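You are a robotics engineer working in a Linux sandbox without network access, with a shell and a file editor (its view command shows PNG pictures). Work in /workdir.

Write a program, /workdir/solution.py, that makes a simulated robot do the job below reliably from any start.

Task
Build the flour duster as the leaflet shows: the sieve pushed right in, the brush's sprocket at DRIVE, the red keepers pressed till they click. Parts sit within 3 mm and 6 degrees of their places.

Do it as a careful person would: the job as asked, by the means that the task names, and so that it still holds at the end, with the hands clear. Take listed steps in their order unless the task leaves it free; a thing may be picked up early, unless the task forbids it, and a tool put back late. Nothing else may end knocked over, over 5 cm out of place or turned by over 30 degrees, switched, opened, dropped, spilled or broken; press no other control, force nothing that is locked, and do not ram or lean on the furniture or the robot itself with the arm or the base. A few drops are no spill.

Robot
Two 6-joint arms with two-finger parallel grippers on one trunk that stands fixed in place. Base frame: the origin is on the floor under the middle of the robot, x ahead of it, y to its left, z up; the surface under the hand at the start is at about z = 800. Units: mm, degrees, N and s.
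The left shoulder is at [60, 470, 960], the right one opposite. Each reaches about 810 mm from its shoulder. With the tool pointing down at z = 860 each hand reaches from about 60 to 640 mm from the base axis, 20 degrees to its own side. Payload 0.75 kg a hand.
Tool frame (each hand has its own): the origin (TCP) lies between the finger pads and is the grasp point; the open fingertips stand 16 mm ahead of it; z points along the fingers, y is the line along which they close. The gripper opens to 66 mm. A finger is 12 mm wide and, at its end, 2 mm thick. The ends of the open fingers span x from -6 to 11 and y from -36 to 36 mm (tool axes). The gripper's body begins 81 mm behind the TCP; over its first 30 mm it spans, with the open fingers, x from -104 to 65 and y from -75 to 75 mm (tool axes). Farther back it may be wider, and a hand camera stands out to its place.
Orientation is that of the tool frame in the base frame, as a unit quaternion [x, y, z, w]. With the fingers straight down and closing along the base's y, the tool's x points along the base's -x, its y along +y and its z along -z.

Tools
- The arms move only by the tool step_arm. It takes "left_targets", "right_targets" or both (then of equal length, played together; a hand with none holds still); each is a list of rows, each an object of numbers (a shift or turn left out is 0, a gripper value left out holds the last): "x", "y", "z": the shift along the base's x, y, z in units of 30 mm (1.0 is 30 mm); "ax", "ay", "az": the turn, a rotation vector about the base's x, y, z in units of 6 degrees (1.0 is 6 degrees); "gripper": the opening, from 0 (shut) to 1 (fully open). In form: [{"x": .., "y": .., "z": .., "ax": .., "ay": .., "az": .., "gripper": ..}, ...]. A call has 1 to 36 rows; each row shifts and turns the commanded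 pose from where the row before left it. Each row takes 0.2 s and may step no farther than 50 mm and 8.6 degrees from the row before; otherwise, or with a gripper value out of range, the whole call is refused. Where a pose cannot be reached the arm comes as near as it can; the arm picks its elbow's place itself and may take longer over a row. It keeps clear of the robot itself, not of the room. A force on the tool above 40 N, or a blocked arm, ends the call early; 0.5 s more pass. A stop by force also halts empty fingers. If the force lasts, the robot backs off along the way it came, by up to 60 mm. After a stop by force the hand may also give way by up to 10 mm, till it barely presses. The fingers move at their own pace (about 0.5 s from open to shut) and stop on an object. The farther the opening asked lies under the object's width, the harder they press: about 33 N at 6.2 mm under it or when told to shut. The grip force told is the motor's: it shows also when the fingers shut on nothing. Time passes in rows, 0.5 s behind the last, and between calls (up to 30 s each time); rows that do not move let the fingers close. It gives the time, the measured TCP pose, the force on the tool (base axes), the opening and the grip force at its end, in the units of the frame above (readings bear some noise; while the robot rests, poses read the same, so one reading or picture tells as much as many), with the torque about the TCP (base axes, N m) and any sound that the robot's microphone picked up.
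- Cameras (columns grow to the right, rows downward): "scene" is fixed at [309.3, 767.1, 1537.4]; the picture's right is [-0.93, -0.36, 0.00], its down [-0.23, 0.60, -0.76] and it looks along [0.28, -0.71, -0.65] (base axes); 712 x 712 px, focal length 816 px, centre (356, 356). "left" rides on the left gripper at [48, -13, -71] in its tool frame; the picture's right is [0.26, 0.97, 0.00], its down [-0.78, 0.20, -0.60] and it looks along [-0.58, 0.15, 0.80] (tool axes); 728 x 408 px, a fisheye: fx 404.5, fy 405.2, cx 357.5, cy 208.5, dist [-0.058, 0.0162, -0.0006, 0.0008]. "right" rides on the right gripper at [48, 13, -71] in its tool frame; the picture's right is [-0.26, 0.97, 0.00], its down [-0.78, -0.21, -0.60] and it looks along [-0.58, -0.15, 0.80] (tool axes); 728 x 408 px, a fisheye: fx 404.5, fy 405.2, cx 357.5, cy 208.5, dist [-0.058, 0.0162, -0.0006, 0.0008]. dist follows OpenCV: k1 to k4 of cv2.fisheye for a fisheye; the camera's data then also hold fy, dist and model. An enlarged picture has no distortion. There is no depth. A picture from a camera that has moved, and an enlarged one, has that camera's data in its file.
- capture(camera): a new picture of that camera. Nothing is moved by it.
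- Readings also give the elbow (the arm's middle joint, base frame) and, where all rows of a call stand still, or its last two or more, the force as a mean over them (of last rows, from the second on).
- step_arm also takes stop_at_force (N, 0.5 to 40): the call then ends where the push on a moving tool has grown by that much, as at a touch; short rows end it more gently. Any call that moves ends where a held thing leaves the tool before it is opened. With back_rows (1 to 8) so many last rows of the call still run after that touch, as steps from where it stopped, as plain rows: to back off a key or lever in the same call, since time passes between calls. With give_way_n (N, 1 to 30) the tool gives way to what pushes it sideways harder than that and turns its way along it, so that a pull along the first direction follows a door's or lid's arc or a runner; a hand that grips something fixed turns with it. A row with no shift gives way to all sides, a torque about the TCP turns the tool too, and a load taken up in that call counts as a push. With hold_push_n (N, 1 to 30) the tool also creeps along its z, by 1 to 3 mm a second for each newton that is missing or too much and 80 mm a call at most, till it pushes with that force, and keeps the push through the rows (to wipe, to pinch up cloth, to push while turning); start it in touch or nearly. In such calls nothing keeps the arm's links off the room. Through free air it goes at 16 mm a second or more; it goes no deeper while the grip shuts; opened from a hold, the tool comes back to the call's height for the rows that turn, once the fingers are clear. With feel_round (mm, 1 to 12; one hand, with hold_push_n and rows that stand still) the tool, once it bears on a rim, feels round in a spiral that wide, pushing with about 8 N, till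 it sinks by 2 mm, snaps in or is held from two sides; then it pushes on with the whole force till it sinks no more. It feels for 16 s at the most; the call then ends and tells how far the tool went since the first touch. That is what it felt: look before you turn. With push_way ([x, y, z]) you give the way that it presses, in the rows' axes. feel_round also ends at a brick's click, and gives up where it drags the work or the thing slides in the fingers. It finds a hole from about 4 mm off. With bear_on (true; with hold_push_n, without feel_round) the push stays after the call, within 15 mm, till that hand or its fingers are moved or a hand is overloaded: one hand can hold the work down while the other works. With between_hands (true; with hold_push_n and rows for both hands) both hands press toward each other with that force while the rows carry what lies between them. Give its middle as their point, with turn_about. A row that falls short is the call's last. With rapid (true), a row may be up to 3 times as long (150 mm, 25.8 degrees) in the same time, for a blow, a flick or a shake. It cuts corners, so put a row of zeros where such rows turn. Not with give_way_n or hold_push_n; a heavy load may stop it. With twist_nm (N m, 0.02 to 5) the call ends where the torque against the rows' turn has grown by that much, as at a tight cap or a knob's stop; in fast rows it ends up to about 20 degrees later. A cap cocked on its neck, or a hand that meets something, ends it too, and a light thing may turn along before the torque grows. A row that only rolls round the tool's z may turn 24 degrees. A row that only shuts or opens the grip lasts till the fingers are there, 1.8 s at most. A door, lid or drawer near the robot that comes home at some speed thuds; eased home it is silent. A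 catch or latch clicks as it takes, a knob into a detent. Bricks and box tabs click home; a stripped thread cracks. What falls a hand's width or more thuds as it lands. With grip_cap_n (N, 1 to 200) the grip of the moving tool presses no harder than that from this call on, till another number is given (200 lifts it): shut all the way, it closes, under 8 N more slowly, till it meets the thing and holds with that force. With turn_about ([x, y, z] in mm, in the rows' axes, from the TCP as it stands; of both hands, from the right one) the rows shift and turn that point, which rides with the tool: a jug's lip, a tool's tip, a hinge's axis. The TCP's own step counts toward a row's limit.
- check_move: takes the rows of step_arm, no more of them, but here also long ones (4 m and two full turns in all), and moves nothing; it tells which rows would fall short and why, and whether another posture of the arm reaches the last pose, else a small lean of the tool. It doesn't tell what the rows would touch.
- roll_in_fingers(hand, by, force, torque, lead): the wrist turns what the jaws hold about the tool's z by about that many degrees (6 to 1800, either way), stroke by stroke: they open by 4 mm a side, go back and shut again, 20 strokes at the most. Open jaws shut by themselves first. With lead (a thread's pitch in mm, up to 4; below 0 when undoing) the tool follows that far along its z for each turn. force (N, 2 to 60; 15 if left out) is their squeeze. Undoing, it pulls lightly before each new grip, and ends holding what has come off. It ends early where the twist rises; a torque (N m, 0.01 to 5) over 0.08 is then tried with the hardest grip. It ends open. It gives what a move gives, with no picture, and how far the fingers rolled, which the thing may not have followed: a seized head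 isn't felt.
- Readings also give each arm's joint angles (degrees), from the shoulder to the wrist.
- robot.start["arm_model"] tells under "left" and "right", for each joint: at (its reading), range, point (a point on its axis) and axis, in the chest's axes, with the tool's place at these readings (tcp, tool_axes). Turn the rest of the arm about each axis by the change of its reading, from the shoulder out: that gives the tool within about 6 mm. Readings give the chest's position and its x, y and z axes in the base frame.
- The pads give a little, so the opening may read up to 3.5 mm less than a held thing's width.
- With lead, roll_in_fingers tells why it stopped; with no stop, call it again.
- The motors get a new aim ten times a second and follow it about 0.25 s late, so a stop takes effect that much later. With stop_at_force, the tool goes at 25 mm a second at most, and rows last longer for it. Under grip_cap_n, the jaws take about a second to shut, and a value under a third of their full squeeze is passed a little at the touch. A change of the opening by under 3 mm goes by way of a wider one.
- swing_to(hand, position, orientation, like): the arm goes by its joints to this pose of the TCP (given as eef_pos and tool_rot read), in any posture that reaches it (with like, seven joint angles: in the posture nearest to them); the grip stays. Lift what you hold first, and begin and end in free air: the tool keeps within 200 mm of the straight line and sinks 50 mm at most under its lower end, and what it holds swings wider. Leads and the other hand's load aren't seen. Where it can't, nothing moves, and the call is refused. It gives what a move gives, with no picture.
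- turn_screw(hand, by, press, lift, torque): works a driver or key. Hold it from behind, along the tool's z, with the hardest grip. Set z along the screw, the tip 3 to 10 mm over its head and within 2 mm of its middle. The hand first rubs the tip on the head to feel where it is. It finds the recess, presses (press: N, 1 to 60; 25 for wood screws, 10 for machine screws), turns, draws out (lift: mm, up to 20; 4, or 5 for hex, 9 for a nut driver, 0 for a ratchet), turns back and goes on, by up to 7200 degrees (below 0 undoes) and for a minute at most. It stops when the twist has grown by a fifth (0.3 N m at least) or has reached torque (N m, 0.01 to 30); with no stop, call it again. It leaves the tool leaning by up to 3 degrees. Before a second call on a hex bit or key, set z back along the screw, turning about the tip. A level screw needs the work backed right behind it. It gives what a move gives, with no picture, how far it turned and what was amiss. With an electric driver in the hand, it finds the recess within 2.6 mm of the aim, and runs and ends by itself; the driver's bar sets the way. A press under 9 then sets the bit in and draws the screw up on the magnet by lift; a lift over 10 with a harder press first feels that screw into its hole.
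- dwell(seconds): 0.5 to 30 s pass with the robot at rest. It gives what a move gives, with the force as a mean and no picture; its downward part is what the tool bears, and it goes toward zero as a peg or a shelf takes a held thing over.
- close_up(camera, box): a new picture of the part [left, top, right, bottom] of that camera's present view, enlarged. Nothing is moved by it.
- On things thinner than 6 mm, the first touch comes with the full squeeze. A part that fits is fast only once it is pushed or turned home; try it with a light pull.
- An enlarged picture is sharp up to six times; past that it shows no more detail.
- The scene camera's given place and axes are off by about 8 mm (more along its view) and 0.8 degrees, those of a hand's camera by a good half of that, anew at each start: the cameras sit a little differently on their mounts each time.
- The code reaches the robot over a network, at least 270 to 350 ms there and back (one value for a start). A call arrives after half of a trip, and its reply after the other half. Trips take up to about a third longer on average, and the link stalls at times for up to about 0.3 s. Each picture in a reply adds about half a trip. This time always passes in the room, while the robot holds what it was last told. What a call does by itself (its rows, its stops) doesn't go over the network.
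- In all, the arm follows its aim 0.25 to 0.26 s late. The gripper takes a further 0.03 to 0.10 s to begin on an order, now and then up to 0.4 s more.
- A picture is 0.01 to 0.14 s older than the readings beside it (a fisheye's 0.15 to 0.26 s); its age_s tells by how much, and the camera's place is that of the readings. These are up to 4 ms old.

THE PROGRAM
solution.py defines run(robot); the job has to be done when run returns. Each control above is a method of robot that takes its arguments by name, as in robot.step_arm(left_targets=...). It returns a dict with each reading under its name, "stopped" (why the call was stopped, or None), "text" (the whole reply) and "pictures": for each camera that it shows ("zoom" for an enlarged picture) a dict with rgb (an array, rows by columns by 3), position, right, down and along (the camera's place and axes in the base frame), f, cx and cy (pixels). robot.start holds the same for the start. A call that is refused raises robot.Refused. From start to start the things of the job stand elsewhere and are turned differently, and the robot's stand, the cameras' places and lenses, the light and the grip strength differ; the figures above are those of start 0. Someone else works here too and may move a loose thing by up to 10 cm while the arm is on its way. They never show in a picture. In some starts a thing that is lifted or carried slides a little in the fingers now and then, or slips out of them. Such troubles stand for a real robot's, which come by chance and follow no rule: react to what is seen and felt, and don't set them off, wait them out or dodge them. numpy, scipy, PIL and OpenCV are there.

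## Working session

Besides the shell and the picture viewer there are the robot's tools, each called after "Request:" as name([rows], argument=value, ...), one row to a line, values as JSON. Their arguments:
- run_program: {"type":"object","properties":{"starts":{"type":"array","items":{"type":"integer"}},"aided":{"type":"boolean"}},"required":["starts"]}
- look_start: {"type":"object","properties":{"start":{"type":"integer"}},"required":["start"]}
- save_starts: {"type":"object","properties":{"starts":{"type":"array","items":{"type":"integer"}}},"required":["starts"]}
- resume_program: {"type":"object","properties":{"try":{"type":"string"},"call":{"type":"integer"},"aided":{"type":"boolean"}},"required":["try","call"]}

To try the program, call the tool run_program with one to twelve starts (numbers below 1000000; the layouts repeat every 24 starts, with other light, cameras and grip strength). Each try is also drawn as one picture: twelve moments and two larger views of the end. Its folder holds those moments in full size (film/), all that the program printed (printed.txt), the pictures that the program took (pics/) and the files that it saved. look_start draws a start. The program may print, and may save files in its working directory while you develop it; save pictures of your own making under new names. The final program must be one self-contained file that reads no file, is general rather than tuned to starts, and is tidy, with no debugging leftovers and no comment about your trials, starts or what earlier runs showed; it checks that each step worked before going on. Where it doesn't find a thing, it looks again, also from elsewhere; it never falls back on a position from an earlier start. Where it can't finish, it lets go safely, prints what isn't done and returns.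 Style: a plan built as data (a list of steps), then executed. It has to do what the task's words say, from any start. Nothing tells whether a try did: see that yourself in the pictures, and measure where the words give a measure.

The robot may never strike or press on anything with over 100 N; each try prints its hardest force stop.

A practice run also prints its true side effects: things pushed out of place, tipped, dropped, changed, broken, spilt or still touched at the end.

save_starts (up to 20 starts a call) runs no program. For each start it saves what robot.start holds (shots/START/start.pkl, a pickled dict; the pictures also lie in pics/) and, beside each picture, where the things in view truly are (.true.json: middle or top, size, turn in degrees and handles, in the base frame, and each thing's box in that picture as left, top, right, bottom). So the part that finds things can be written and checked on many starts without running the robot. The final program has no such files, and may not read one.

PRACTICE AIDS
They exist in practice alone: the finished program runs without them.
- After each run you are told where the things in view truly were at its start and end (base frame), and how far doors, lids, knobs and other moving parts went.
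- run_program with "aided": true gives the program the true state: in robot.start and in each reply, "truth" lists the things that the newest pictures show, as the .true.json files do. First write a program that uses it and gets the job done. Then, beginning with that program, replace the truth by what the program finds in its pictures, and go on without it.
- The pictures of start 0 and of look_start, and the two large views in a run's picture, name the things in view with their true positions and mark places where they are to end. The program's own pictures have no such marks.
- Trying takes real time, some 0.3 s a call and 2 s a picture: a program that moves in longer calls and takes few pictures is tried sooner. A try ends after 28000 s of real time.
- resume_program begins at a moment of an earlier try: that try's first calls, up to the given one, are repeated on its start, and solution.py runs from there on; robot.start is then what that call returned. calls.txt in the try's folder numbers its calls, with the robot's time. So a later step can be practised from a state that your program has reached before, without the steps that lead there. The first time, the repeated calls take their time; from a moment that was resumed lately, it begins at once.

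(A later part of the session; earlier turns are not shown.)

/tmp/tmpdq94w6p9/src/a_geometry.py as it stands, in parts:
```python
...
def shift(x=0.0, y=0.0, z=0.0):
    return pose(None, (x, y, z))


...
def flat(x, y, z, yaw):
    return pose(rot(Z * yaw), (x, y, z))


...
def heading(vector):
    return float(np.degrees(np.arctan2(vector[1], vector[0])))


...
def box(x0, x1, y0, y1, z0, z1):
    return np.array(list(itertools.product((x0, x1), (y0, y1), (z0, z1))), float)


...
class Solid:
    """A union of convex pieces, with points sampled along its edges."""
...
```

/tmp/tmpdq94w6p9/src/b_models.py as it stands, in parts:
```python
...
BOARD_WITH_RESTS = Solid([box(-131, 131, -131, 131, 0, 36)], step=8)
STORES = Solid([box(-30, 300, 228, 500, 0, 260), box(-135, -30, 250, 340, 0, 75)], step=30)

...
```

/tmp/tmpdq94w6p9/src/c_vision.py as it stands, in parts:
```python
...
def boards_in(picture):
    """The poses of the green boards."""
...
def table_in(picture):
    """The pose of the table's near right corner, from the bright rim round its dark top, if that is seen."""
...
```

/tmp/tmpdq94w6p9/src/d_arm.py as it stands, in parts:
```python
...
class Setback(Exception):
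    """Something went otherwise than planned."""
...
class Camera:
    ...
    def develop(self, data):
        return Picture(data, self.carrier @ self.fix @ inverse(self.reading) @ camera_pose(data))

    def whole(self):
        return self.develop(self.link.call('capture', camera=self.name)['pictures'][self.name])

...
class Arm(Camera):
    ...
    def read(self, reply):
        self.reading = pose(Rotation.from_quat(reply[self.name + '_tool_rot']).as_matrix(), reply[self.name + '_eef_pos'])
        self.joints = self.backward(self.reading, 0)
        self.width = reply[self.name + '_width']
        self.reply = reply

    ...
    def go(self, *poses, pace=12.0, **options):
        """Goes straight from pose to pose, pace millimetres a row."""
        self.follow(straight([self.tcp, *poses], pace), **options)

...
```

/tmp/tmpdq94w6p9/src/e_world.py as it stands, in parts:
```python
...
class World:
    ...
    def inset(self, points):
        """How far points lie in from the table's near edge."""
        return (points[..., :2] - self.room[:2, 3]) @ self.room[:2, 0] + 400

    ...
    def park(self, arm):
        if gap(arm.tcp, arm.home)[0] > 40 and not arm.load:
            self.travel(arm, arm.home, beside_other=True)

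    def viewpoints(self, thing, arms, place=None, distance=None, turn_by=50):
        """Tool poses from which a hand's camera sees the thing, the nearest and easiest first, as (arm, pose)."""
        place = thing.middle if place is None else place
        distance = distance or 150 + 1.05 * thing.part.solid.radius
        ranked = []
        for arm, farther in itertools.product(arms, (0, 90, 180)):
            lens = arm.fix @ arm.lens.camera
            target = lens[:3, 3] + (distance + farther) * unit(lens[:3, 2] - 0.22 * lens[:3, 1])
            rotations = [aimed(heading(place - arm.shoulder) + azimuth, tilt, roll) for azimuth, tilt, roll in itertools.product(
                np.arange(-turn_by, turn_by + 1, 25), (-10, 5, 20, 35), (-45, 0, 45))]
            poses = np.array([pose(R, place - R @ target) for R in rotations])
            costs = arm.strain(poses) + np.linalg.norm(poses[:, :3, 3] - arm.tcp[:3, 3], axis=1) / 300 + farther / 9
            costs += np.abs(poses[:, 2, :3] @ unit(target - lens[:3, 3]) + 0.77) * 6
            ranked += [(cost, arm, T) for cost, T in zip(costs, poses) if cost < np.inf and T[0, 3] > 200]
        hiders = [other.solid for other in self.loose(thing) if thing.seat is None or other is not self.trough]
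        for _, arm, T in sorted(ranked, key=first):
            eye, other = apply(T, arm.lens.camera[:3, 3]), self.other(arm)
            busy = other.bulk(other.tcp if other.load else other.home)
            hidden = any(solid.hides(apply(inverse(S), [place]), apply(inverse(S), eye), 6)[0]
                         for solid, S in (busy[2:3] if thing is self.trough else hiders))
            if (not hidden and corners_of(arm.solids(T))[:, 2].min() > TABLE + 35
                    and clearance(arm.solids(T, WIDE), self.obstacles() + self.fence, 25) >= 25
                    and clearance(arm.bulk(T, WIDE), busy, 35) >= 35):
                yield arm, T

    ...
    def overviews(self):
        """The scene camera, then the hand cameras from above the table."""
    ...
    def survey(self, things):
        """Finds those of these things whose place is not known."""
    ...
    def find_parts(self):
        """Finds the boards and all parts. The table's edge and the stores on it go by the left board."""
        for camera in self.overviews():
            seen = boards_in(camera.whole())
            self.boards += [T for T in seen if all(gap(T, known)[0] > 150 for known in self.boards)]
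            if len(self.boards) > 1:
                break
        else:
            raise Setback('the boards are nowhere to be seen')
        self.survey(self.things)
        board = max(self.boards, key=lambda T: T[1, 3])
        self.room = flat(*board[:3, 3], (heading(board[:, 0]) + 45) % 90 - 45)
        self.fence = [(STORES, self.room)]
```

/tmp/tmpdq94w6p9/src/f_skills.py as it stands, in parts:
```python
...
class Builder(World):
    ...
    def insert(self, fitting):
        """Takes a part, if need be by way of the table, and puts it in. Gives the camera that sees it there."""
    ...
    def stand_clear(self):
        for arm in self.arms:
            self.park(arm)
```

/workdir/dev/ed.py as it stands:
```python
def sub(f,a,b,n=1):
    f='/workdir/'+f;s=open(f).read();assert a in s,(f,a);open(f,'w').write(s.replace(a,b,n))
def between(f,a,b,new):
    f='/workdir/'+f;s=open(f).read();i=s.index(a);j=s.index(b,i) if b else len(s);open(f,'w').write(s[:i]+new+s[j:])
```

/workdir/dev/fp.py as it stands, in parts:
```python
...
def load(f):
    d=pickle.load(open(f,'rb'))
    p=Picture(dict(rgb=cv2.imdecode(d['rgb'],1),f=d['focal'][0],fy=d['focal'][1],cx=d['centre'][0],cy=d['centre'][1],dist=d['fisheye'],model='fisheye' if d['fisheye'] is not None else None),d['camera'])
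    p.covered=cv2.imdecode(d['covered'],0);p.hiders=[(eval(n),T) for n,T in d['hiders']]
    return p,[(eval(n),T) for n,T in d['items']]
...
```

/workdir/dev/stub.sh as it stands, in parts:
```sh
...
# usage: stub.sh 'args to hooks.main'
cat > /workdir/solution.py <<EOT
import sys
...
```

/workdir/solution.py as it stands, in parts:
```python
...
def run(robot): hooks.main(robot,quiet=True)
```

```bash
cd /workdir && sed -n 346,680p src/f_skills.py
```

```text
        shut_off = not self.within_reach(thing)
        self.put(self.trough, now)
        return shut_off and self.within_reach(thing)

    def take_stock(self):
        """Finds what has been lost from sight, and after a setback the trough anew."""
        if self.trough_doubted:
            self.examine(self.trough)
            self.trough_doubted = False
        self.survey(self.things)

    def bring_trough(self):
        """Slides the trough to where both hands reach it, after clearing its way and the room before its front."""
        self.take_stock()
        middle = np.array(WORK) + X * max(128 - self.inset(np.array(WORK)), 0)
        goals = [middle + (dx, dy, 0) for dx in (0, -10, 15) for dy in (0, -30, -15, 15, 30)]
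        for _ in range(16):
            path = self.haul_path(goals)
            self.work, goals = path[-1], [np.r_[path[-1][:2, 3], WORK[2]]]
            self.reserved = [(OUTLINE, T) for T in path[::-2]] + [(FOREGROUND, self.work)]
            held = [arm.load for arm in self.arms if arm.load]
            in_way = [thing for thing in self.loose(self.trough) if thing.seat is None and self.in_way(thing)]
            if held or in_way:
                thing = (held or sorted(in_way, key=lambda thing: thing.pose[0, 3]))[0]
                if not held:
                    self.examine(thing)
                if held or self.in_way(thing):
                    self.put_aside(thing, self.fitting_of(thing))
            elif self.trough.near(self.work, 14, 7):
                self.work = self.trough.pose
                return
            else:
                self.slide_trough(path)
        raise Setback('the trough does not come')

    def keep_trough(self):
        """Brings the trough back if it has got away from its stand."""
        self.take_stock()
        if not self.trough.near(self.work, 35, 12):
            self.bring_trough()

    # ---- fitting

    def view_of_trough(self, camera, thing, fitting, shoves=(0,)):
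        """A picture of a thing at the trough, in which the trough is measured and then counts as hiding it.
        shoves: how far the trough may have been pushed back."""
        mouth = self.trough.pose @ shift(fitting.seat[0, 3], 0, 70)
        points = np.vstack([around(mouth[:3, 3], thing.part.solid.radius + 30), corners_of([thing.solid])])
        picture = self.picture(camera, points, thing, self.trough)
        hiders = picture.hiders
        picture.hiders = hiders + [thing.solid]
        T, edges = best_of(close_fit(TROUGH.solid, picture, levelled(self.trough.pose) @ shift(y=shove),
                                     (2.5, 2.5, 1, 0.25, 0.25, 1.5 if shove else 0.7), mouth) for shove in shoves)
        if edges < 0.25:
            raise Setback('the trough is not where it was')
        self.put(self.trough, T)
        picture.hiders = hiders + [self.trough.solid]
        return picture

    def tool_at(self, arm, fitting, twin, offset):
        return self.trough.pose @ shift(*offset) @ fitting.seat @ twin @ inverse(arm.hold)

    def watch(self, arms, thing, distance, rays=()):
        """Takes a hand's camera to where it sees most of a thing at the trough, from another side than these rays."""
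        mouth = apply(self.trough.pose, (0, 0, 60))
        place = thing.middle if thing.part.solid.radius < 50 else (thing.middle + mouth) / 2
        ranked = []
        for rank, (arm, T) in enumerate(itertools.islice(self.viewpoints(self.trough, arms, place, distance, 75), 40)):
            eye, hiders = apply(T @ arm.fix, arm.lens.camera[:3, 3]), hand_at(T, WIDE)[:2]
            hiders += self.other(arm).solids()[:3] if self.other(arm).load else []
            cost = rank / 8 + sum(12 * max(unit(place - eye) @ self.trough.pose[:3, :3] @ ray, 0) ** 4 for ray in rays)
            for weight, (solid, S), others in ((14, thing.solid, [self.trough.solid]), (5, self.trough.solid, [])):
                points = apply(S, solid.points[solid.edges_seen(apply(inverse(S), eye), 100)])
                seen = arm.lens.shows(arm.lens.project(apply(inverse(T @ arm.fix), points)), 10)
                for hider, H in hiders + others:
                    seen &= ~hider.hides(apply(inverse(H), points), apply(inverse(H), eye), 1)
                cost -= weight * seen.mean()
            ranked.append((cost, arm, T))
        if not ranked:
            raise Setback('no hand finds a place to look from')
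        _, arm, T = min(ranked, key=first)
        self.travel(arm, T, WIDE, beside_other=bool(self.other(arm).load))
        return arm

    def sighting(self, thing, camera):
        """The thing's pose and the direction in which it is seen, in the trough's frame."""
        return Sighting(inverse(self.trough.pose) @ thing.pose, unit(thing.middle - camera.eye) @ self.trough.pose[:3, :3])

    def line_up(self, arm, fitting, twin):
        """Holds a part before its place and measures both in the same pictures. Gives the camera."""
        thing, camera = arm.load, arm
        doubt = (2.5, 2.5, 2.5, 1.5, 4, 1.5) if fitting.watched else (1.5, 0.6, 1.5, 1.5, 4, 1.5)
        for _ in range(3):
            hover, sightings = self.tool_at(arm, fitting, twin, fitting.hover), []
            self.travel(arm, hover)
            thing.pose = arm.tcp @ arm.hold
            for _ in range(max(fitting.watched, 1)):
                if fitting.watched:
                    camera = self.watch([self.other(arm)], thing, 290, [ray for _, ray in sightings])
                if not self.measure_hold(arm, self.view_of_trough(camera, thing, fitting), doubt):
                    raise Setback('the %s cannot be made out in the fingers' % thing.name)
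                sightings.append(self.sighting(thing, camera))
            arm.hold = inverse(arm.tcp) @ thing.part.tidy(self.trough.pose @ fused(sightings))
            if (not self.enters(fitting, twin, Grip(inverse(arm.hold), arm.width + 1.3, 0, 0), -1.5 * bool(fitting.watched))
                    or arm.strain(self.tool_at(arm, fitting, twin, fitting.ready)) == np.inf):
                raise Setback('the %s has shifted in the fingers' % thing.name)
            if max(gap(hover, self.tool_at(arm, fitting, twin, fitting.hover))) < 14:
                return camera
        raise Setback('the %s does not lie still in the fingers' % thing.name)

    def enter(self, arm, fitting, twin, camera):
        """Puts the part's tip into its place; if it bears on the rim, it feels its way in."""
        thing, way = arm.load, -self.trough.pose[:3, :3] @ fitting.out
        ready = self.tool_at(arm, fitting, twin, fitting.ready)

        def lag():
            return arm.miss(self.tool_at(arm, fitting, twin, fitting.inside[-1])) @ way

        arm.home_in(ready, way, self.trough.pose[:3, :3], fitting.slack)
        try:
            start = shift(*way * (arm.miss(ready) @ way)) @ arm.tcp
            path = [shift(*self.trough.pose[:3, :3] @ np.subtract(at, fitting.ready)) @ start for at in fitting.inside]
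            arm.go(*path, pace=5, pressing=True)
            if thing.part is SIEVE:
                thing.pose = arm.tcp @ arm.hold
                self.view_of_trough(camera, thing, fitting, (0, 8, 16, 24, 32))
            elif 5 < lag() < 10:
                arm.go(path[-1], pace=5, pressing=True)
            if lag() > 6 and thing.part in SMALL:
                arm.feel_in(way)
            if lag() > 6:
                raise Setback('the %s does not go in' % thing.name)
        except Setback:
            arm.relax()
            arm.go(shift(*way * (arm.miss(ready) @ way - 15)) @ arm.tcp, pace=6)
            raise

    def press_home(self, arm, fitting, twin):
        """Pushes on, harder each time, till the part is home or clicks, and lets go."""
        thing, way = arm.load, -self.trough.pose[:3, :3] @ fitting.out
        home, seated = (self.tool_at(arm, fitting, twin, at) for at in (fitting.home, (0, 0, 0)))
        home = shift(*way * (arm.miss(home) @ way)) @ arm.tcp
        with contextlib.suppress(Setback):
            for _ in range(5 if thing.part is KEEPER else 3):
                arm.go(home, pace=5, pressing=True)
                if self.clicked() if thing.part is KEEPER else min(arm.miss(seated) @ way, arm.miss(home) @ way) < 1.8:
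                    break
            arm.relax(keep=thing.part is KEEPER)
        self.leave(arm, fitting, twin)
        if thing.part is KEEPER:
            thing.latched, self.link.heard = self.clicked(), []

    def lay_in(self, arm, fitting, twin):
        """Lines a part up as low over its place as the fingers can go, and lets it sink in."""
        if not arm.home_in(self.tool_at(arm, fitting, twin, fitting.ready), -Z, self.trough.pose[:3, :3], fitting.slack):
            raise Setback('the %s cannot be held steady over its place' % arm.load.name)
        self.leave(arm, fitting, twin)

    def leave(self, arm, fitting, twin):
        """Lets go of a part that is in."""
        if arm.emptied:
            raise Setback('the %s has slipped out of the fingers' % arm.load.name)
        arm.load.seat = fitting.seat @ twin
        self.release(arm, arm.width + fitting.spare, 50)
        self.put(self.trough, self.trough.pose)

    def clicked(self):
        return self.link.heard[-1:] in (['snap'], ['click'])

    def listen(self):
        """After a pop no keeper counts as clicked in any more."""
        for thing in self.things:
            thing.latched &= 'pop' not in self.link.heard
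        self.link.heard = []

    def inspect(self, thing, fitting, camera):
        """Measures a fitted part. Gives a sighting, if it is there."""
        picture = self.view_of_trough(camera, thing, fitting, (0, 8, 16) if thing.part is SIEVE else (0,))
        solid, seated = thing.solid
        about = pose(self.trough.pose[:3, :3], thing.middle)
        doubt = np.r_[1.5 + 2.5 * np.abs(fitting.out), 3.5, 1.5, 1.5]
        T, edges = best_of(close_fit(solid, picture, shift(*about[:3, :3] @ fitting.out * short) @ seated, doubt, about)
                           for short in (0, 4, 9, 16))
        thing.pose = thing.part.tidy(T)
        return [self.sighting(thing, camera)] if edges > 0.28 else []

    def insert(self, fitting):
        """Takes a part, if need be by way of the table, and puts it in. Gives the camera that sees it there."""
        spare = [thing for thing in self.things if thing.part is fitting.part and thing.seat is None]
        thing = max(spare, key=lambda thing: (bool(self.holder(thing)), self.within_reach(thing), thing.pose[1, 3]))
        self.listen()
        for _ in range(5):
            self.keep_trough()
            holder = self.holder(thing)
            if not holder:
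                self.examine(thing)
            move = None if holder and holder.setbacks > 1 else self.move_in(thing, fitting)
            if move:
                arm, grip, twin = move
                if not holder:
                    self.take(thing, arm, grip)
                    self.lift(arm)
                camera = self.line_up(arm, fitting, twin)
                if fitting.inside:
                    self.enter(arm, fitting, twin, camera)
                    self.press_home(arm, fitting, twin)
                else:
                    self.lay_in(arm, fitting, twin)
                return camera
            self.put_aside(thing, fitting)
        raise Setback('the %s cannot be brought into a good grip' % thing.name)

    def press_again(self, thing, fitting):
        """Grips a fitted part anew and presses it home; a keeper is eased out first, so that it clicks again."""
        twin = inverse(fitting.seat) @ thing.seat
        for arm, grip, _ in self.moves(thing, np.array([self.trough.pose @ thing.seat]), np.zeros(1), 0.5):
            if self.enters(fitting, twin, grip):
                self.listen()
                self.take(thing, arm, grip)
                if thing.part is KEEPER:
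                    arm.go(shift(z=5) @ arm.tcp, pace=5)
                self.press_home(arm, fitting, twin)
                return
        raise Setback('no hand can press the %s home' % thing.name)

    def centre_brush(self, thing, fitting):
        """Takes the brush by its sprocket and slides it along till its shoulders are between the bearings."""
        moves = self.moves(thing, np.array([self.trough.pose @ thing.seat]), np.zeros(1), 3, SPROCKET_GRIPS)
        if not moves:
            raise Setback('no hand reaches the sprocket')
        arm, grip, _ = moves[0]
        seen = inverse(self.trough.pose) @ thing.pose
        self.travel(arm, thing.pose @ grip.pose @ shift(z=-38), grip.opening)
        self.view_of_trough(arm, thing, fitting)
        thing.pose = self.trough.pose @ seen
        self.close_on(thing, arm, grip)
        along = self.trough.pose[:3, 0] * -np.sign(seen[0, 3])
        goal = shift(*along * abs(seen[0, 3])) @ arm.tcp
        for _ in range(4):
            if arm.miss(goal) @ along > 0.7:
                arm.go(goal, pace=2, pressing=True)
        self.leave(arm, fitting._replace(spare=12), np.eye(4))

    def occupant(self, fitting):
        return next((thing for thing in self.things if thing.seat is not None and gap(thing.seat, fitting.seat)[0] < 1), None)

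    def fit(self, fitting):
        """Puts a part in, unless it is there already, and makes sure that it sits."""
        self.keep_trough()
        camera = None if self.occupant(fitting) else self.insert(fitting)
        thing = self.occupant(fitting)
        for _ in range(3):
            short, aside = self.verdict(thing, fitting, camera)
            self.listen()
            if short < 1.8 and aside < 2.5 and (thing.latched or thing.part is not KEEPER):
                thing.pose = self.trough.pose @ thing.seat
                return
            if thing.part is BRUSH and short < 15 and aside < 12:
                self.centre_brush(thing, fitting)
            elif aside < 2.5 and thing.part not in (BRUSH, LID):
                self.press_again(thing, fitting)
            else:
                thing.seat = None
                break
            camera = None
        if thing.part is not BRUSH:
            thing.seat = None
        raise Setback('the %s does not sit in its place' % thing.name)

    def verdict(self, thing, fitting, camera):
        """A fitted part's misfit; a bad one is borne out by a look from another side."""
        sightings, rays, short, aside = [], [], 0, np.inf
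        while len(sightings) <= max(fitting.watched, 1) and len(rays) < 4 and (short > 1.8 or aside > 2.5):
            camera = camera or self.watch(self.arms, thing, 150 + 1.2 * thing.part.solid.radius, rays)
            sightings += self.inspect(thing, fitting, camera)
            rays, camera = rays + [self.sighting(thing, camera).ray], None
            if len(sightings) >= max(fitting.watched, 1):
                short, aside = self.misfit(thing, fitting, fused(sightings))
        return short, aside

    def secure(self, keepers, lid):
        """If a keeper has popped out since it clicked: the lid off, the keepers in again, the lid on."""
        self.listen()
        self.take_stock()
        if not all(self.occupant(fitting) and self.occupant(fitting).latched for fitting in keepers):
            cover = next(thing for thing in self.things if thing.part is lid.part)
            if cover.seat is not None or self.holder(cover) or gap(cover.pose, self.trough.pose @ lid.seat)[0] < 40:
                cover.seat = None
                if not self.holder(cover):
                    self.examine(cover)
                self.put_aside(cover, lid)
            for fitting in keepers:
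                self.fit(fitting)
        if not self.occupant(lid):
            self.fit(lid)
            self.listen()
        if not all(self.occupant(fitting).latched for fitting in keepers):
            raise Setback('a keeper has popped out')

    def misfit(self, thing, fitting, T):
        """How far a part at T in the trough stands short of its seat, and how far it is off otherwise."""
        solid, thing.pose = thing.part.solid, self.trough.pose @ T
        miss = apply(T, solid.middle) - apply(thing.seat, solid.middle)
        askew = angle_between(T[:3, 0], thing.seat[:3, 0]) if thing.part.round else gap(T, thing.seat)[1]
        return miss @ fitting.out, max(norm(np.cross(miss, fitting.out)), askew / 1.6)

    def recover(self):
        """After a setback: notes what is still in the fingers."""
        self.trough_doubted = True
        for arm in self.arms:
            with contextlib.suppress(Setback):
                arm.send([{'x': 0.0}])
                if arm.load and arm.emptied:
                    arm.load.pose, arm.load = None, None
                elif arm.load:
                    arm.load.pose, arm.setbacks = arm.tcp @ arm.hold, arm.setbacks + 1

    def give_up(self):
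        """Sets down what the hands hold and takes them away."""
        for _ in range(3):
            try:
                for arm in self.arms:
                    if arm.load:
                        self.put_aside(arm.load, None)
                return self.stand_clear()
            except Setback:
                self.recover()

    def stand_clear(self):
        for arm in self.arms:
            self.park(arm)
```

```bash
cd /workdir && cat dev/hooks.py dev/off.py dev/why.py dev/t30.py dev/t31.py
```

```text
"""dev harness: logging, checkpoints, resume. solution.py = `from hooks import run` + settings"""
import os
os.environ['OMP_NUM_THREADS']=os.environ['OPENBLAS_NUM_THREADS']='1'
import sys,pickle,time,traceback,shutil,io,glob,builtins
if not os.path.exists('src'): shutil.copytree('/workdir/src','src',ignore=shutil.ignore_patterns('__pycache__'))
sys.path.insert(0,os.path.abspath('src'))
import g_main,f_skills,e_world,d_arm,c_vision,b_models
from g_main import *
cv2.setNumThreads(1)
np.set_printoptions(precision=1,suppress=True,linewidth=200)
LOG=open('trace.txt','w',buffering=1);S=type('S',(),{})();S.n=0;S.t=0;S.truth=[];S.pic=0;S.last=None
def say(*a): print('[%d %.0fs]'%(S.n,S.t),*a,file=LOG)
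NAMES={id(v):k for k,v in vars(b_models).items() if isinstance(v,(Part,Solid))}
NAMES.update({id(v.solid):k+'.solid' for k,v in vars(b_models).items() if isinstance(v,Part)})
class Robot:
    def __init__(s,r): s.r=r;s.start=r.start;s.Refused=r.Refused;s.f=open('moves.pkl','wb')
    def __getattr__(s,name):
        def call(**k):
            r=getattr(s.r,name)(**k);S.n+=1;S.t=r.get('time_s',S.t)
            if 'pictures' in r and r.get('truth') is not None and r['pictures']: S.truth=r['truth']
            if r.get('stopped'): say('STOPPED',r['stopped'])
            if r.get('heard'): say('SOUND',r['heard'])
            for q in r:
                if 'reach' in q: say('OUT OF REACH',r[q])
            pickle.dump((S.n,name,k,{a:b for a,b in r.items() if a!='pictures'}),s.f);s.f.flush()
            return r
        return call
def vec(T): return np.r_[T[:3,3],rotvec(T)]
def where(T): return '(%.1f %.1f %.1f y%.1f t%.1f)'%(*(T[:3,3]-(0,0,800)),heading(T[:,0]),angle_between(T[:3,2],Z))
TN={'trough':'trough','sieve':'drawer','bearing':'shaft bearing','keeper':'keeper','brush':'roller','lid':'duster lid'}
OFF={'trough':(0,0,44),'brush':(5,0,0),'sieve':(0,0,7),'lid':(0,0,16)}
def err(name,part,T):
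    c=apply(T,OFF.get(name,part.solid.middle));ts=[t for t in S.truth if t['name'].endswith(TN[name])]
    if not ts: return ''
    t=min(ts,key=lambda t:norm(t['centre']-c));per=360/len(part.twins)
    return 'err %s y%.0f tilt %s'%(c-t['centre'],(heading(T[:,0])-t['yaw']+per/2)%per-per/2,t.get('tilt'))
def shot(picture,items,tag):
    S.pic+=1;os.makedirs('fits',exist_ok=True);im=picture.rgb[:,:,::-1].copy()
    for solid,T in items:
        for a in outline(solid,picture,T,500)[1]: cv2.circle(im,tuple(np.round((a-.5)*8).astype(int)),7,(255,255,0),-1,cv2.LINE_AA,3)
    name='fits/%03d_%s'%(S.n,tag);cv2.imwrite(name+'.jpg',im,[1,88])
    pickle.dump(dict(rgb=cv2.imencode('.png',picture.rgb)[1],camera=picture.camera,focal=picture.focal,centre=picture.centre,fisheye=picture.fisheye,covered=cv2.imencode('.png',picture.covered)[1],
        hiders=[(NAMES.get(id(s)) or 'FINGERS[%d]'%FINGERS.index(s),T) for s,T in picture.hiders],items=[(NAMES[id(s)],T) for s,T in items]),open(name+'.pkl','wb'))
def wrap_(cls,name,after=None,before=None):
    if not hasattr(cls,name): return
    f=getattr(cls,name)
    def g(*a,**k):
        if before: before(*a,**k)
        t=time.process_time();r=f(*a,**k)
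        if after: S.dt=time.process_time()-t;after(r,*a,**k)
        return r
    setattr(cls,name,g)
def keep(r,*a,**k): S.last=r
wrap_(World,'picture',keep)
def seen(tag):
    def f(r,job,thing,cam,*a,**k):
        say(tag,thing.name,cam.name,'%.2f'%r[0],where(r[1]),err(thing.name,thing.part,r[1]),'%.1fs'%S.dt);shot(S.last,[(thing.part.solid,r[1])],tag+'_'+thing.name)
    return f
wrap_(World,'spot',seen('spot'))
def ff(r,solid,picture,T0,*a,**k):
    thing=sys._getframe(2).f_locals['thing']
    say('refine',thing.name,'edges %.2f rating %.2f'%(r[1],rating(thing.part,picture,r[0],r[1])),where(r[0]),'moved %.1f %.1f'%gap(T0,thing.part.tidy(r[0])),err(thing.name,thing.part,r[0]));shot(picture,[(solid,r[0])],'refine_'+thing.name)
wrap_(f_skills,'free_fit',ff)
wrap_(World,'calibrate',lambda r,job,s:say('calib %.2f'%r,job.left.offsets,job.right.offsets,where(job.trough.pose),'%.1fs'%S.dt))
wrap_(World,'align_camera',lambda r,job,arm:say('fix',arm.name,vec(arm.fix)))
def hb(job,arm,*a,**k): S.hold=arm.hold
def ha(r,job,arm,*a,**k):
    say('hold',arm.load.name,r,'%.2f'%S.best,'w%.1f'%arm.width,'moved',np.r_[apply(arm.hold@inverse(S.hold),PAD)-PAD,rotvec(arm.hold@inverse(S.hold))],err(arm.load.name,arm.load.part,arm.load.pose));shot(S.last,[arm.load.solid],'hold_'+arm.load.name)
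wrap_(Builder,'measure_hold',ha,hb)
def cf(r,*a,**k): S.best=r[1]
wrap_(f_skills,'close_fit',cf)
wrap_(Builder,'inspect',None)
_bo=f_skills.best_of
def bo(x):
    S.best=0;x=list(x);r=_bo(x);S.best=max(S.best,r[1]);return r
def bo(x):
    old=getattr(S,'best',0);r=_bo(x);S.best=r[1] if sys._getframe(1).f_code.co_name!='measure_hold' else max(old,r[1]);return r
f_skills.best_of=bo
def lb(job,*a,**k): S.tr=job.trough.pose
def la(r,job,cam,thing,*a,**k):
    at=pose(job.trough.pose[:3,:3],thing.middle)
    say('trough by',cam.name,'%.2f'%S.best,'moved',vec(inverse(at)@job.trough.pose@inverse(S.tr)@at),where(job.trough.pose),err('trough',TROUGH,job.trough.pose))
    h=r.hiders;r.hiders=h[:-1]+[thing.solid];shot(r,[job.trough.solid],'lineup');r.hiders=h
wrap_(Builder,'view_of_trough',la,lb)
def ia(r,job,thing,f,cam):
    say('INSPECT',thing.name,cam.name,'%.2f'%S.best,vec(inverse(job.trough.pose@thing.seat)@thing.pose),err(thing.name,thing.part,thing.pose));shot(S.last,[thing.solid],'inspect')
wrap_(Builder,'inspect',ia)
wrap_(Builder,'misfit',lambda r,job,t,f,T:say('  MISFIT',np.array(r),vec(inverse(t.seat)@T)))
wrap_(Builder,'enter',None,lambda job,arm,*a:say('  fused',err(arm.load.name,arm.load.part,arm.tcp@arm.hold),'trough',err('trough',TROUGH,job.trough.pose)))
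wrap_(Builder,'sighting',lambda r,*a:say('  ray',r.ray.round(2).tolist()))
def sb(arm,*a,**k): S.n0=S.n
wrap_(Arm,'reach',lambda r,arm,T,*a,**k:S.n>S.n0 and say('  reach',S.n-S.n0,arm.miss(T)@T[:3,:3],a),sb)
wrap_(Arm,'home_in',lambda r,arm,T,way,axes,*a,**k:say('  home_in',r,S.n-S.n0,arm.miss(T)@axes,rotvec(T@inverse(arm.tcp))),sb)
wrap_(Builder,'centre_brush',None,lambda *a:say('CENTRE BRUSH'))
wrap_(Builder,'free_up',None,lambda job,t:say('FREE UP',t.name))
wrap_(Builder,'press_again',None,lambda *a:say('PRESS AGAIN'))
wrap_(Arm,'feel_in',lambda r,arm,*a,**k:say('  FEEL',[l for l in arm.reply['text'].split('\n') if not l.startswith(('left','right','chest','time'))]))
def fa(r,arm,path,*a,**k):
    if k.get('pressing'): say('  push lag',path[-1][:3,3]-arm.tcp[:3,3],'F',arm.reply[arm.name+'_contact_force'],'w',arm.width)
wrap_(Arm,'follow',fa)
def tk(job,thing,arm,g): say('take',thing.name,arm.name,'w%.0f'%g.width,'pad',apply(g.pose,PAD),'tilt %.0f'%angle_between((thing.pose@g.pose)[:3,2],-Z),'q',arm.backward(thing.pose@g.pose).round())
wrap_(Builder,'take',lambda r,job,thing,arm,g:say('  took w',arm.width),tk)
wrap_(Builder,'set_down',None,lambda job,arm,T:say('set_down',arm.load.name,where(T),'q',arm.backward(T@inverse(arm.hold)).round()))
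wrap_(Builder,'move_aside',lambda r,*a:say('move_aside %.1fs'%S.dt))
wrap_(Builder,'stroke',lambda r,job,path:say('stroke',len(r.goal),'of',len(path),'to',where(r.goal[-1]),'goal',where(path[-1])))
wrap_(Builder,'line_up',None,lambda job,arm,f,tw:say('insert',arm.load.name,'q',arm.backward(job.trough.pose@f.seat@tw@inverse(arm.hold)).round()))
class Pk(pickle.Pickler):
    def persistent_id(s,o):
        if isinstance(o,Robot): return 'robot'
        if o is FITTINGS: return 'FITTINGS'
        if isinstance(o,Fitting): return 'FITTINGS[%d]'%[id(f) for f in FITTINGS].index(id(o))
        if isinstance(o,Picture): return ('lens',o.camera,dict(rgb=np.zeros((*o.size[::-1],3),np.uint8)[:0].tolist(),size=o.size,f=o.focal[0],fy=o.focal[1],cx=o.centre[0],cy=o.centre[1],dist=o.fisheye,model='fisheye' if o.fisheye is not None else None))
        return NAMES.get(id(o)) if isinstance(o,(Part,Solid)) else None
class Un(pickle.Unpickler):
    def persistent_load(s,k):
        if k=='robot': return S.robot
        if k[0]=='lens': return Picture({**k[2],'rgb':np.zeros((*k[2]['size'][::-1],3),np.uint8)},k[1])
        return eval(k)
def checkpoint(job,i): Pk(open('ck_%d.pkl'%i,'wb')).dump((job,S.n));say('== step',i,PLAN[i][0] if i<len(PLAN) else 'end')
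def printed(*a):
    say('PRINT',*a)
    if not S.quiet: builtins.print(*a)
g_main.print=f_skills.print=e_world.print=printed
def main(robot,resume=None,upto=99,extra=None,quiet=False,begin=None,tries=4):
    S.robot=robot=Robot(robot);i0=0;S.quiet=quiet
    try:
        if resume:
            d,i0=resume;job,S.n=Un(open('/workdir/runs/%s/ck_%d.pkl'%(d,i0),'rb')).load()
        else: job=Builder(robot,FITTINGS)
        if begin: begin(job)
        for i,(name,step) in list(enumerate(PLAN))[i0:upto]:
            checkpoint(job,i)
            if not carry_out(job,name,step,tries):
                printed('Not done:',name)
                if hasattr(job,'give_up'): job.give_up()
                break
        else: checkpoint(job,i+1) if upto>i0 else 0
        if extra: extra(job)
    except Exception:
        say(traceback.format_exc());print(traceback.format_exc()[-500:])
    say('cpu %.0f'%time.process_time())
"""offline: load a checkpoint with the current src"""
import os,sys,tempfile
d=tempfile.mkdtemp();os.chdir(d);sys.path.insert(0,'/workdir/dev')
from hooks import *
import hooks
def ck(run,i):
    S.robot=None;job,_=Un(open('/workdir/runs/%s/ck_%d.pkl'%(run,i),'rb')).load();return job
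def ckr(run,i):
    job=ck(run,i)
    if not hasattr(job,'room') or job.room is None:
        board=max(job.boards,key=lambda T:T[1,3]);job.room=flat(*board[:3,3],(heading(board[:,0])+45)%90-45)
    job.fence=[(STORES,job.room)]
    for arm in job.arms: arm.home=pose(aimed(0,0),(150,260*arm.sign,1060))
    job.waiting=[]
    for t in job.things: t.misses=collections.Counter()
    job.reserved=[(OUTLINE,job.trough.pose),(FOREGROUND,job.trough.pose)]
    return job
from off import *
def why(job,thing,top=14):
    print(thing.name,where(thing.pose),'up',thing.pose[2,:3].round(2).tolist())
    out=[]
    for arm in job.arms:
        for g in thing.part.grips:
            T=thing.pose@g.pose;s=arm.strain(T)
            if s<np.inf:
                hand=hand_at(T,g.opening)
                out.append((float(s)+g.cost,arm.name,g.width,apply(g.pose,PAD).round(),round(angle_between(T[:3,2],-Z)),'low %.1f self %.1f board %.1f fence %.1f'%(corners_of(hand)[:,2].min()-800,clearance(hand,[thing.solid],5),clearance(hand,[(BOARD,S) for S in job.boards],5),clearance(hand,job.fence,5)),[(o.name,round(c,1)) for o in job.loose(thing) for c in [clearance(hand,[o.solid],6)] if c<6],arm.backward(T).round()))
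    print(len(out),'reachable')
    for o in sorted(out,key=first)[:top]: print('%.1f'%o[0],*o[1:])
if __name__=='__main__':
    job=ckr(sys.argv[1],int(sys.argv[2]))
    print([where(b) for b in job.boards],job.fence[0][1][:3,3],where(job.trough.pose))
    for t in job.things: print(t.name,where(t.pose),t.seat is not None)
    for t in job.things:
        if t.name==sys.argv[3] and t.seat is None: why(job,t)
from off import *
import time
def tryit(job,t,i):
    f=job.fitting_of(t);t0=time.time()
    m=job.move_in(t,f) if i>4 else None
    mv=job.move_aside(t,f)
    if mv:
        arm,g,place=mv
        print(' ',t.name,where(t.pose),'direct' if m else '',arm.name,g.width,apply(g.pose,PAD).round(),'q',arm.backward(t.pose@g.pose).round(),'->',where(place),'%.1fs'%(time.time()-t0))
    else:
        try:
            hand,near=job.blockers(t);print(' ',t.name,where(t.pose),'blocked by',[o.name for o in near],'%.1fs'%(time.time()-t0))
            if job.trough in near: st=job.stands_clear_of(hand+[t.solid]);print(st,len(job.haul_path(st)),'%.1fs'%(time.time()-t0))
        except Setback as e: print(' ',t.name,where(t.pose),e)
if __name__=='__main__':
  for run,i,name in (('025_start0',5,'sieve'),('025_start22',5,'sieve'),('025_start15',4,'keeper'),('025_start5',7,'bearing'),('028_start6',12,'lid'),('028_start16',12,'lid'),('028_start10',6,'bearing'),('028_start8',8,'brush')):
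    job=ckr(run,i);print(run)
    if i==4: job.reserved=[(OUTLINE,job.work),(FOREGROUND,job.work)]
    ts=[t for t in job.things if t.name==name and t.seat is None]
    if run=='028_start10': max(ts,key=lambda t:t.pose[1,3]).pose=flat(653.1,32.5,801,-1.1)
    if run=='028_start8': ts[0].pose=flat(759.3,-118.9,821,104.3)
    for t in ts: tryit(job,t,i)
  job=ckr('028_start4',2);job.fence=[];job.put(job.trough,flat(706,-101,800,-105))
  for arm in job.arms:
    v=[T for _,T in job.viewpoints(job.trough,[arm],turn_by=75) if arm.strain(T)<5];print(len(v),[round(norm(T[:3,3]-job.trough.middle)) for T in v[:36]])
from off import *
job=ckr('028_start6',12);t=job.things[1];print(where(t.pose))
ms=job.moves(t,t.pose[None],np.zeros(1),5);print(len(ms))
import f_skills
orig=Builder.moves
def mv(self,thing,goals,costs,margin,grips=None):
    r=orig(self,thing,goals,costs,margin,grips);print('moves',len(goals),np.isfinite(costs).sum(),margin,len(r),[where(goals[m.goal]) for m in r[:4]]);return r
Builder.moves=mv
print(job.move_aside(t,job.fitting_of(t)))
for arm in job.arms:
  for g in LID.grips:
    q=arm.backward(t.pose@g.pose,0)-arm.offsets
    if q[2]>25 and q[1]<70: print(arm.name,g.width,apply(g.pose,PAD),q.round(),arm.strain(t.pose@g.pose))
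job=ck('028_start4',2);job.fence=[];job.put(job.trough,flat(706,-101,800,-105))
for arm in job.arms:
    v=[T for _,T in job.viewpoints(job.trough,[arm],turn_by=75) if arm.strain(T)<5];print(len(v),[round(norm(T[:3,3]-job.trough.middle)) for T in v[:36]])
```

```bash
cd /workdir && cat > /tmp/e1.py <<'EOF'
import sys; sys.path.insert(0,'/workdir/dev')
from ed import *
sub('src/b_models.py',"STORES = Solid([box(-30, 300, 228, 500, 0, 260), box(-135, -30, 250, 340, 0, 75)], step=30)",
    "STORES = Solid([box(360, 690, 1085, 1357, 0, 260), box(255, 360, 1107, 1197, 0, 75)], step=30)")
sub('src/e_world.py',"@ self.room[:2, 0] + 400","@ self.room[:2, 0] + 10")
between('src/e_world.py','        """Finds the boards and all parts.','        for camera in self.overviews():\n            seen','        """Finds the boards, all parts and the table\'s corner, by which the stores on the table go."""\n')
sub('src/e_world.py',"""        board = max(self.boards, key=lambda T: T[1, 3])
        self.room = flat(*board[:3, 3], (heading(board[:, 0]) + 45) % 90 - 45)
""","""        self.room = table_in(self.scene.whole())
        if self.room is None:
            self.room = shift(*max(self.boards, key=lambda T: T[1, 3])[:3, 3] - LEFT_BOARD)
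""")
sub('src/b_models.py',"STORES = ","LEFT_BOARD = (390, 857, 0)\nSTORES = ")
EOF
cat dev/ed.py; python /tmp/e1.py; sed -n '/def find_parts/,$p' src/e_world.py; cat dev/t32.py
```

```text
def sub(f,a,b,n=1):
    f='/workdir/'+f;s=open(f).read();assert a in s,(f,a);open(f,'w').write(s.replace(a,b,n))
def between(f,a,b,new):
    f='/workdir/'+f;s=open(f).read();i=s.index(a);j=s.index(b,i) if b else len(s);open(f,'w').write(s[:i]+new+s[j:])
    def find_parts(self):
        """Finds the boards, all parts and the table's corner, by which the stores on the table go."""
        for camera in self.overviews():
            seen = boards_in(camera.whole())
            self.boards += [T for T in seen if all(gap(T, known)[0] > 150 for known in self.boards)]
            if len(self.boards) > 1:
                break
        else:
            raise Setback('the boards are nowhere to be seen')
        self.survey(self.things)
        self.room = table_in(self.scene.whole())
        if self.room is None:
            self.room = shift(*max(self.boards, key=lambda T: T[1, 3])[:3, 3] - LEFT_BOARD)
        self.fence = [(STORES, self.room)]
from off import *
import c_vision,inspect,json
src=inspect.getsource(c_vision.table_in).replace("if min(near, right) > 0.1 else None",", near, right");exec(src)
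for f in sorted(glob.glob('/workdir/runs/02[578]*/ck_4.pkl'),key=lambda f:int(f.split('start')[1].split('/')[0])):
    run=f.split('/')[-2];s=int(run.split('start')[1]);job=ck(run,4)
    st=pickle.load(open('/workdir/shots/%d/start.pkl'%s,'rb'));p=job.scene.develop(st['pictures']['scene'])
    T,a,b=table_in(p);bs=job.boards
    tr={t['name']:t for f in glob.glob('/workdir/shots/%d/pics/*.true.json'%s) for t in (lambda j:j if isinstance(j,list) else j['things'])(json.load(open(f)))}
    print(run,where(T),'%.2f %.2f'%(a,b),[where(shift(z=800)@inverse(T)@B) for B in sorted(bs,key=lambda B:-B[1,3])[:1]],[(tr[k]['centre'][:2],tr[k]['size']) for k in ('kitchen timer','steel tool box') if k in tr])
```

```bash
cd /workdir && cat > /tmp/e1.py <<'EOF'
import sys; sys.path.insert(0,'/workdir/dev')
from ed import *
between('src/e_world.py','    def find_parts(self):',None,'''    def find_parts(self):
        """Finds the boards, all parts and the table's corner, by which the stores on the table go."""
        self.stand_clear()
        self.room = table_in(self.scene.whole())
        for camera in self.overviews():
            seen = boards_in(camera.whole())
            self.boards += [T for T in seen if all(gap(T, known)[0] > 150 for known in self.boards)]
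            if len(self.boards) > 1:
                break
        else:
            raise Setback('the boards are nowhere to be seen')
        if self.room is None:
            self.room = shift(*max(self.boards, key=lambda T: T[1, 3])[:3, 3] - LEFT_BOARD)
        self.fence = [(STORES, self.room)]
        self.survey(self.things)
''')
sub('src/e_world.py','''        for arm in self.arms:
            self.park(arm)
        yield self.scene''','''        self.stand_clear()
        yield self.scene''')
sub('src/e_world.py','''    def viewpoints(self''','''    def stand_clear(self):
        for arm in self.arms:
            self.park(arm)

    def viewpoints(self''')
between('src/f_skills.py','\n    def stand_clear(self):',None,'')
between('dev/off.py',"    if not hasattr(job,'room')","    job.fence=",'''    if int(run[:3])<29:
        st=pickle.load(open('/workdir/shots/%d/start.pkl'%(int(run.split('start')[1])%24),'rb'));job.room=table_in(job.scene.develop(st['pictures']['scene']))
''')
EOF
python /tmp/e1.py; tail -5 src/f_skills.py; cat > dev/build.py <<'EOF'
import re,sys
parts=[]
for n in ('a_geometry','b_models','c_vision','d_arm','e_world','f_skills','g_main'):
    s=open('/workdir/src/%s.py'%n).read()
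    s=re.sub(r'^from [a-g]_\w+ import \*\n','',s,flags=re.M)
    parts.append(s.strip('\n'))
head=open('/workdir/src/head.txt').read()
out=head+'\n\n\n'.join(parts)+'\n'
open(sys.argv[1] if len(sys.argv)>1 else '/workdir/solution.py','w').write(out)
compile(out,'solution','exec');print(len(out.split('\n')),'lines; longest',max(map(len,out.split('\n'))))
EOF
cat > src/head.txt <<'EOF'
"""Builds the flour duster: sieve, bearings, brush, keepers and lid go into the trough, in this order.

The parts are found by laying models of their shapes on the pictures. The arms and cameras are first measured
against the trough, which is then slid to where both hands reach it. Each part is looked at in the fingers, lined up,
put in and looked at again. The plan is the list PLAN at the end of this file.
"""
EOF
python dev/build.py /tmp/sol.py; python dev/t30.py 2>&1 | tail -30
```

```text
                    if arm.load:
                        self.put_aside(arm.load, None)
                return self.stand_clear()
            except Setback:
                self.recover()
1978 lines; longest 143
025_start0
  sieve (742.9 361.3 17.7 y-127.9 t8.2)  left 3 [72. -9. 12.] q [-27.  66.  34.  47.  73. -94.] -> (370.0 420.0 -0.5 y-105.0 t0.0) 0.4s
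025_start22
  sieve (799.5 388.9 8.8 y24.4 t0.7)  left 3 [-72.  -9.  12.] q [-18.  59.  49.  42.  45. -66.] -> (439.9 455.0 -0.5 y-90.0 t0.0) 0.3s
025_start15
  keeper (476.5 107.3 8.1 y-153.1 t91.0)  left 32 [-7.  0. 14.] q [-42.  48.  59.   6.  70. -73.] -> (288.3 286.8 7.6 y-30.0 t90.0) 1.2s
  keeper (415.2 77.8 0.1 y33.4 t0.3)  left 15.2 [ 0.  0. 22.] q [-48.  38.  77.  -1.  58.  10.] -> (440.0 210.0 0.0 y45.0 t0.0) 1.0s
025_start5
  bearing (622.7 51.1 0.2 y100.6 t0.8)  left 32 [0. 0. 9.] q [-29.  62.  46. -42.  42.  63.] -> (440.0 245.0 0.0 y45.0 t0.0) 0.9s
028_start6
  lid (696.3 -124.4 8.3 y94.1 t0.7)  right 54 [ 0.  0. 22.] q [ 35.  61.  48. -50.  33.  65.] -> (370.0 -210.0 0.0 y-105.0 t0.0) 0.2s
028_start16
  lid (745.1 -298.2 9.0 y84.2 t0.8)  right 54 [ 0.  0. 22.] q [  19.   57.   52.  -31.   34. -135.] -> (440.0 -385.0 0.0 y-90.0 t0.0) 0.2s
028_start10
  bearing (574.4 23.3 0.2 y-4.7 t0.6)  right 15.2 [ 0. -0.  9.] q [ 39.  61.  48.  29.  33. -41.] -> (300.0 -105.0 0.0 y45.0 t0.0) 1.1s
  bearing (653.1 32.5 1.0 y-1.1 t0.0)  left 15.2 [ 0.  0. 15.] q [-31.  64.  43. -42.  29.  53.] -> (440.0 245.0 0.0 y-90.0 t0.0) 0.6s
028_start8
  brush (759.3 -118.9 21.0 y104.3 t0.0) no hand can take the brush
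10 [305, 305, 305, 305, 395, 395, 395, 395, 395, 395]
36 [203, 203, 203, 203, 203, 203, 203, 203, 292, 292, 292, 292, 292, 292, 292, 292, 292, 292, 292, 292, 292, 292, 382, 382, 382, 382, 382, 382, 382, 382, 382, 382, 382, 382, 382, 382]
```

Request:
run_program(starts=[4,6], aided=true)

```text
start 4: the program ran to its end; ended at 854 s after 353 calls; force stops 0; side effects: none; picture: runs/029_start4/film.png
truly, at the start (base frame, mm): flour duster trough middle [655.0, -67.0, 844.0], turned -104.0 degrees; sieve drawer middle [742.0, 265.0, 824.0], turned -90.0 degrees; shaft bearing middle [502.0, 199.0, 816.0], turned -65.0 degrees; brush roller middle [511.0, -418.0, 833.0], turned -82.0 degrees; duster lid middle [507.0, -138.0, 816.0], turned -87.0 degrees; bearing keeper middle [428.0, 134.0, 813.0], turned -180.0 degrees; bearing keeper middle [575.0, 161.0, 821.0], turned -171.0 degrees; tool box lid middle [570.0, 835.0, 975.0], turned to -0.0 degrees (shut 0.0, open 100.0); steel tool box middle [575.0, 844.0, 885.0], turned -90.0 degrees; dial middle [540.0, 500.0, 848.0], turned to 0.0 degrees (shut 0.0, open 355.0); kitchen timer middle [540.0, 500.0, 817.0], turned -90.0 degrees
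truly, at the end (base frame, mm): flour duster trough middle [374.0, 40.0, 844.0], turned -145.0 degrees; sieve drawer middle [361.0, 60.0, 837.0], turned -145.0 degrees; shaft bearing middle [451.0, 94.0, 851.0], turned -145.0 degrees; shaft bearing middle [297.0, -14.0, 851.0], turned 35.0 degrees; brush roller middle [370.0, 37.0, 856.0], turned -145.0 degrees; duster lid middle [374.0, 40.0, 896.0], turned -145.0 degrees; bearing keeper middle [451.0, 94.0, 874.0], turned -145.0 degrees; bearing keeper middle [297.0, -14.0, 874.0], turned -145.0 degrees
truly, parts that move: tool box lid turns from 0 (shut) to 100 (open) degrees: -0 at the start, -0 to -0 on the way, -0 at the end; dial turns from 0 (shut) to 355 (open) degrees: 0 at the start, 0 to 0 on the way, 0 at the end

start 6: the program ran to its end; ended at 676 s after 277 calls; force stops 0; side effects: none; picture: runs/029_start6/film.png
truly, at the start (base frame, mm): flour duster trough middle [447.0, 46.0, 844.0], turned 177.0 degrees; sieve drawer middle [671.0, 295.0, 817.0], turned -67.0 degrees; shaft bearing middle [599.0, 143.0, 809.0], turned 63.0 degrees; shaft bearing middle [465.0, 487.0, 817.0], turned -27.0 degrees; brush roller middle [529.0, -226.0, 833.0], turned -98.0 degrees; duster lid middle [692.0, -125.0, 824.0], turned 94.0 degrees; bearing keeper middle [489.0, 443.0, 821.0], turned -117.0 degrees; bearing keeper middle [534.0, 367.0, 821.0], turned 39.0 degrees; green fittings board middle [604.0, -232.0, 818.0], turned -98.0 degrees
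truly, at the end (base frame, mm): flour duster trough middle [387.0, 56.0, 844.0], turned -148.0 degrees; sieve drawer middle [375.0, 77.0, 837.0], turned -148.0 degrees; shaft bearing middle [467.0, 106.0, 851.0], turned -148.0 degrees; brush roller middle [384.0, 53.0, 856.0], turned -148.0 degrees; duster lid middle [387.0, 55.0, 896.0], turned -148.0 degrees; bearing keeper middle [467.0, 106.0, 874.0], turned -147.0 degrees
truly, parts that move: dial turns from 0 (shut) to 355 (open) degrees: 0 at the start, 0 to 0 on the way, 0 at the end
```

```bash
cd /workdir; for s in 4 6; do echo == $s; grep -h "PRINT\|Error\|STOPPED\|CENTRE\|AGAIN\|FEEL\|FREE\|SOUND\|MISFIT" runs/029_start$s/trace.txt | cut -c1-170; done
```

```text
== 4
[88 228s] PRINT bring the trough within reach: the trough is not where it was
[126 314s] PRINT push the sieve in: the sieve has shifted in the fingers
[134 332s] PRINT push the sieve in: the sieve has shifted in the fingers
[155 380s] STOPPED stopped in row 8 (left hand): the held thing left the tool; the commanded pose is now the measured one
[155 380s] PRINT push the sieve in: the left arm did not get there: stopped in row 8 (left hand): the held thing left the tool; the commanded pose is now the measured one
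[182 437s]   MISFIT [-0.4  2.4] [-0.2  0.4  2.3  0.  -0.8  1. ]
[231 548s]   MISFIT [1.8 0.5] [ 0.1  0.4  1.8 -0.7 -0.3  0.2]
[255 604s]   MISFIT [-0.1  0.5] [-0.2  0.  -0.1  0.6 -0.5 -0.2]
[282 682s]   MISFIT [-0.3  1. ] [ 0.8 -0.4 -0.3 -0.3  0.9 -0.3]
[298 722s] SOUND snap
[302 726s]   MISFIT [0.3 0.4] [ 0.2 -0.5  0.3 -0.4  0.1 -0.1]
[319 765s] SOUND snap
[323 770s]   MISFIT [0.6 0.1] [ 0.1  0.   0.6 -0.   0.   0. ]
[325 775s]   MISFIT [1.  1.2] [-0.4 -1.2  0.9 -1.6 -0.9  0.4]
[352 846s]   MISFIT [0.9 0.5] [-0.5  0.1  0.9 -0.1  0.4 -0.1]
== 6
[72 196s]   MISFIT [2.8 1.2] [-1.2 -2.6 -0.4  1.5  0.6 -0.4]
[75 207s]   MISFIT [2.  1.5] [-1.  -2.3  0.1 -2.4 -0.3 -0.6]
[75 207s] PRESS AGAIN
[87 227s]   MISFIT [0.3 0.9] [-0.9 -0.5  0.  -1.4  0.1  0. ]
[114 289s]   MISFIT [1.3 1.5] [-0.1  0.8  1.3 -1.3 -0.9  1.9]
[137 340s]   MISFIT [0.3 0.5] [ 0.3 -0.1  0.3 -0.3  0.6 -0.3]
[165 416s]   MISFIT [-0.4  0.7] [-0.   0.8 -0.3 -0.1  0.6 -0.2]
[190 471s] SOUND snap
[194 477s]   MISFIT [-0.1  0.6] [ 0.3 -0.5 -0.1 -0.2  0.1  0.6]
[216 525s] SOUND snap
[220 530s]   MISFIT [0.3 0.3] [ 0.2 -0.2  0.3 -0.3 -0.  -0.1]
[222 536s]   MISFIT [-0.  2.] [-0.9 -0.3  0.7 -3.1  0.5  0.3]
[253 611s] PRINT put the lid on: the lid cannot be held steady over its place
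[276 668s]   MISFIT [0.6 0.4] [ 0.4  0.1  0.6 -0.5 -0.4 -0.4]
```

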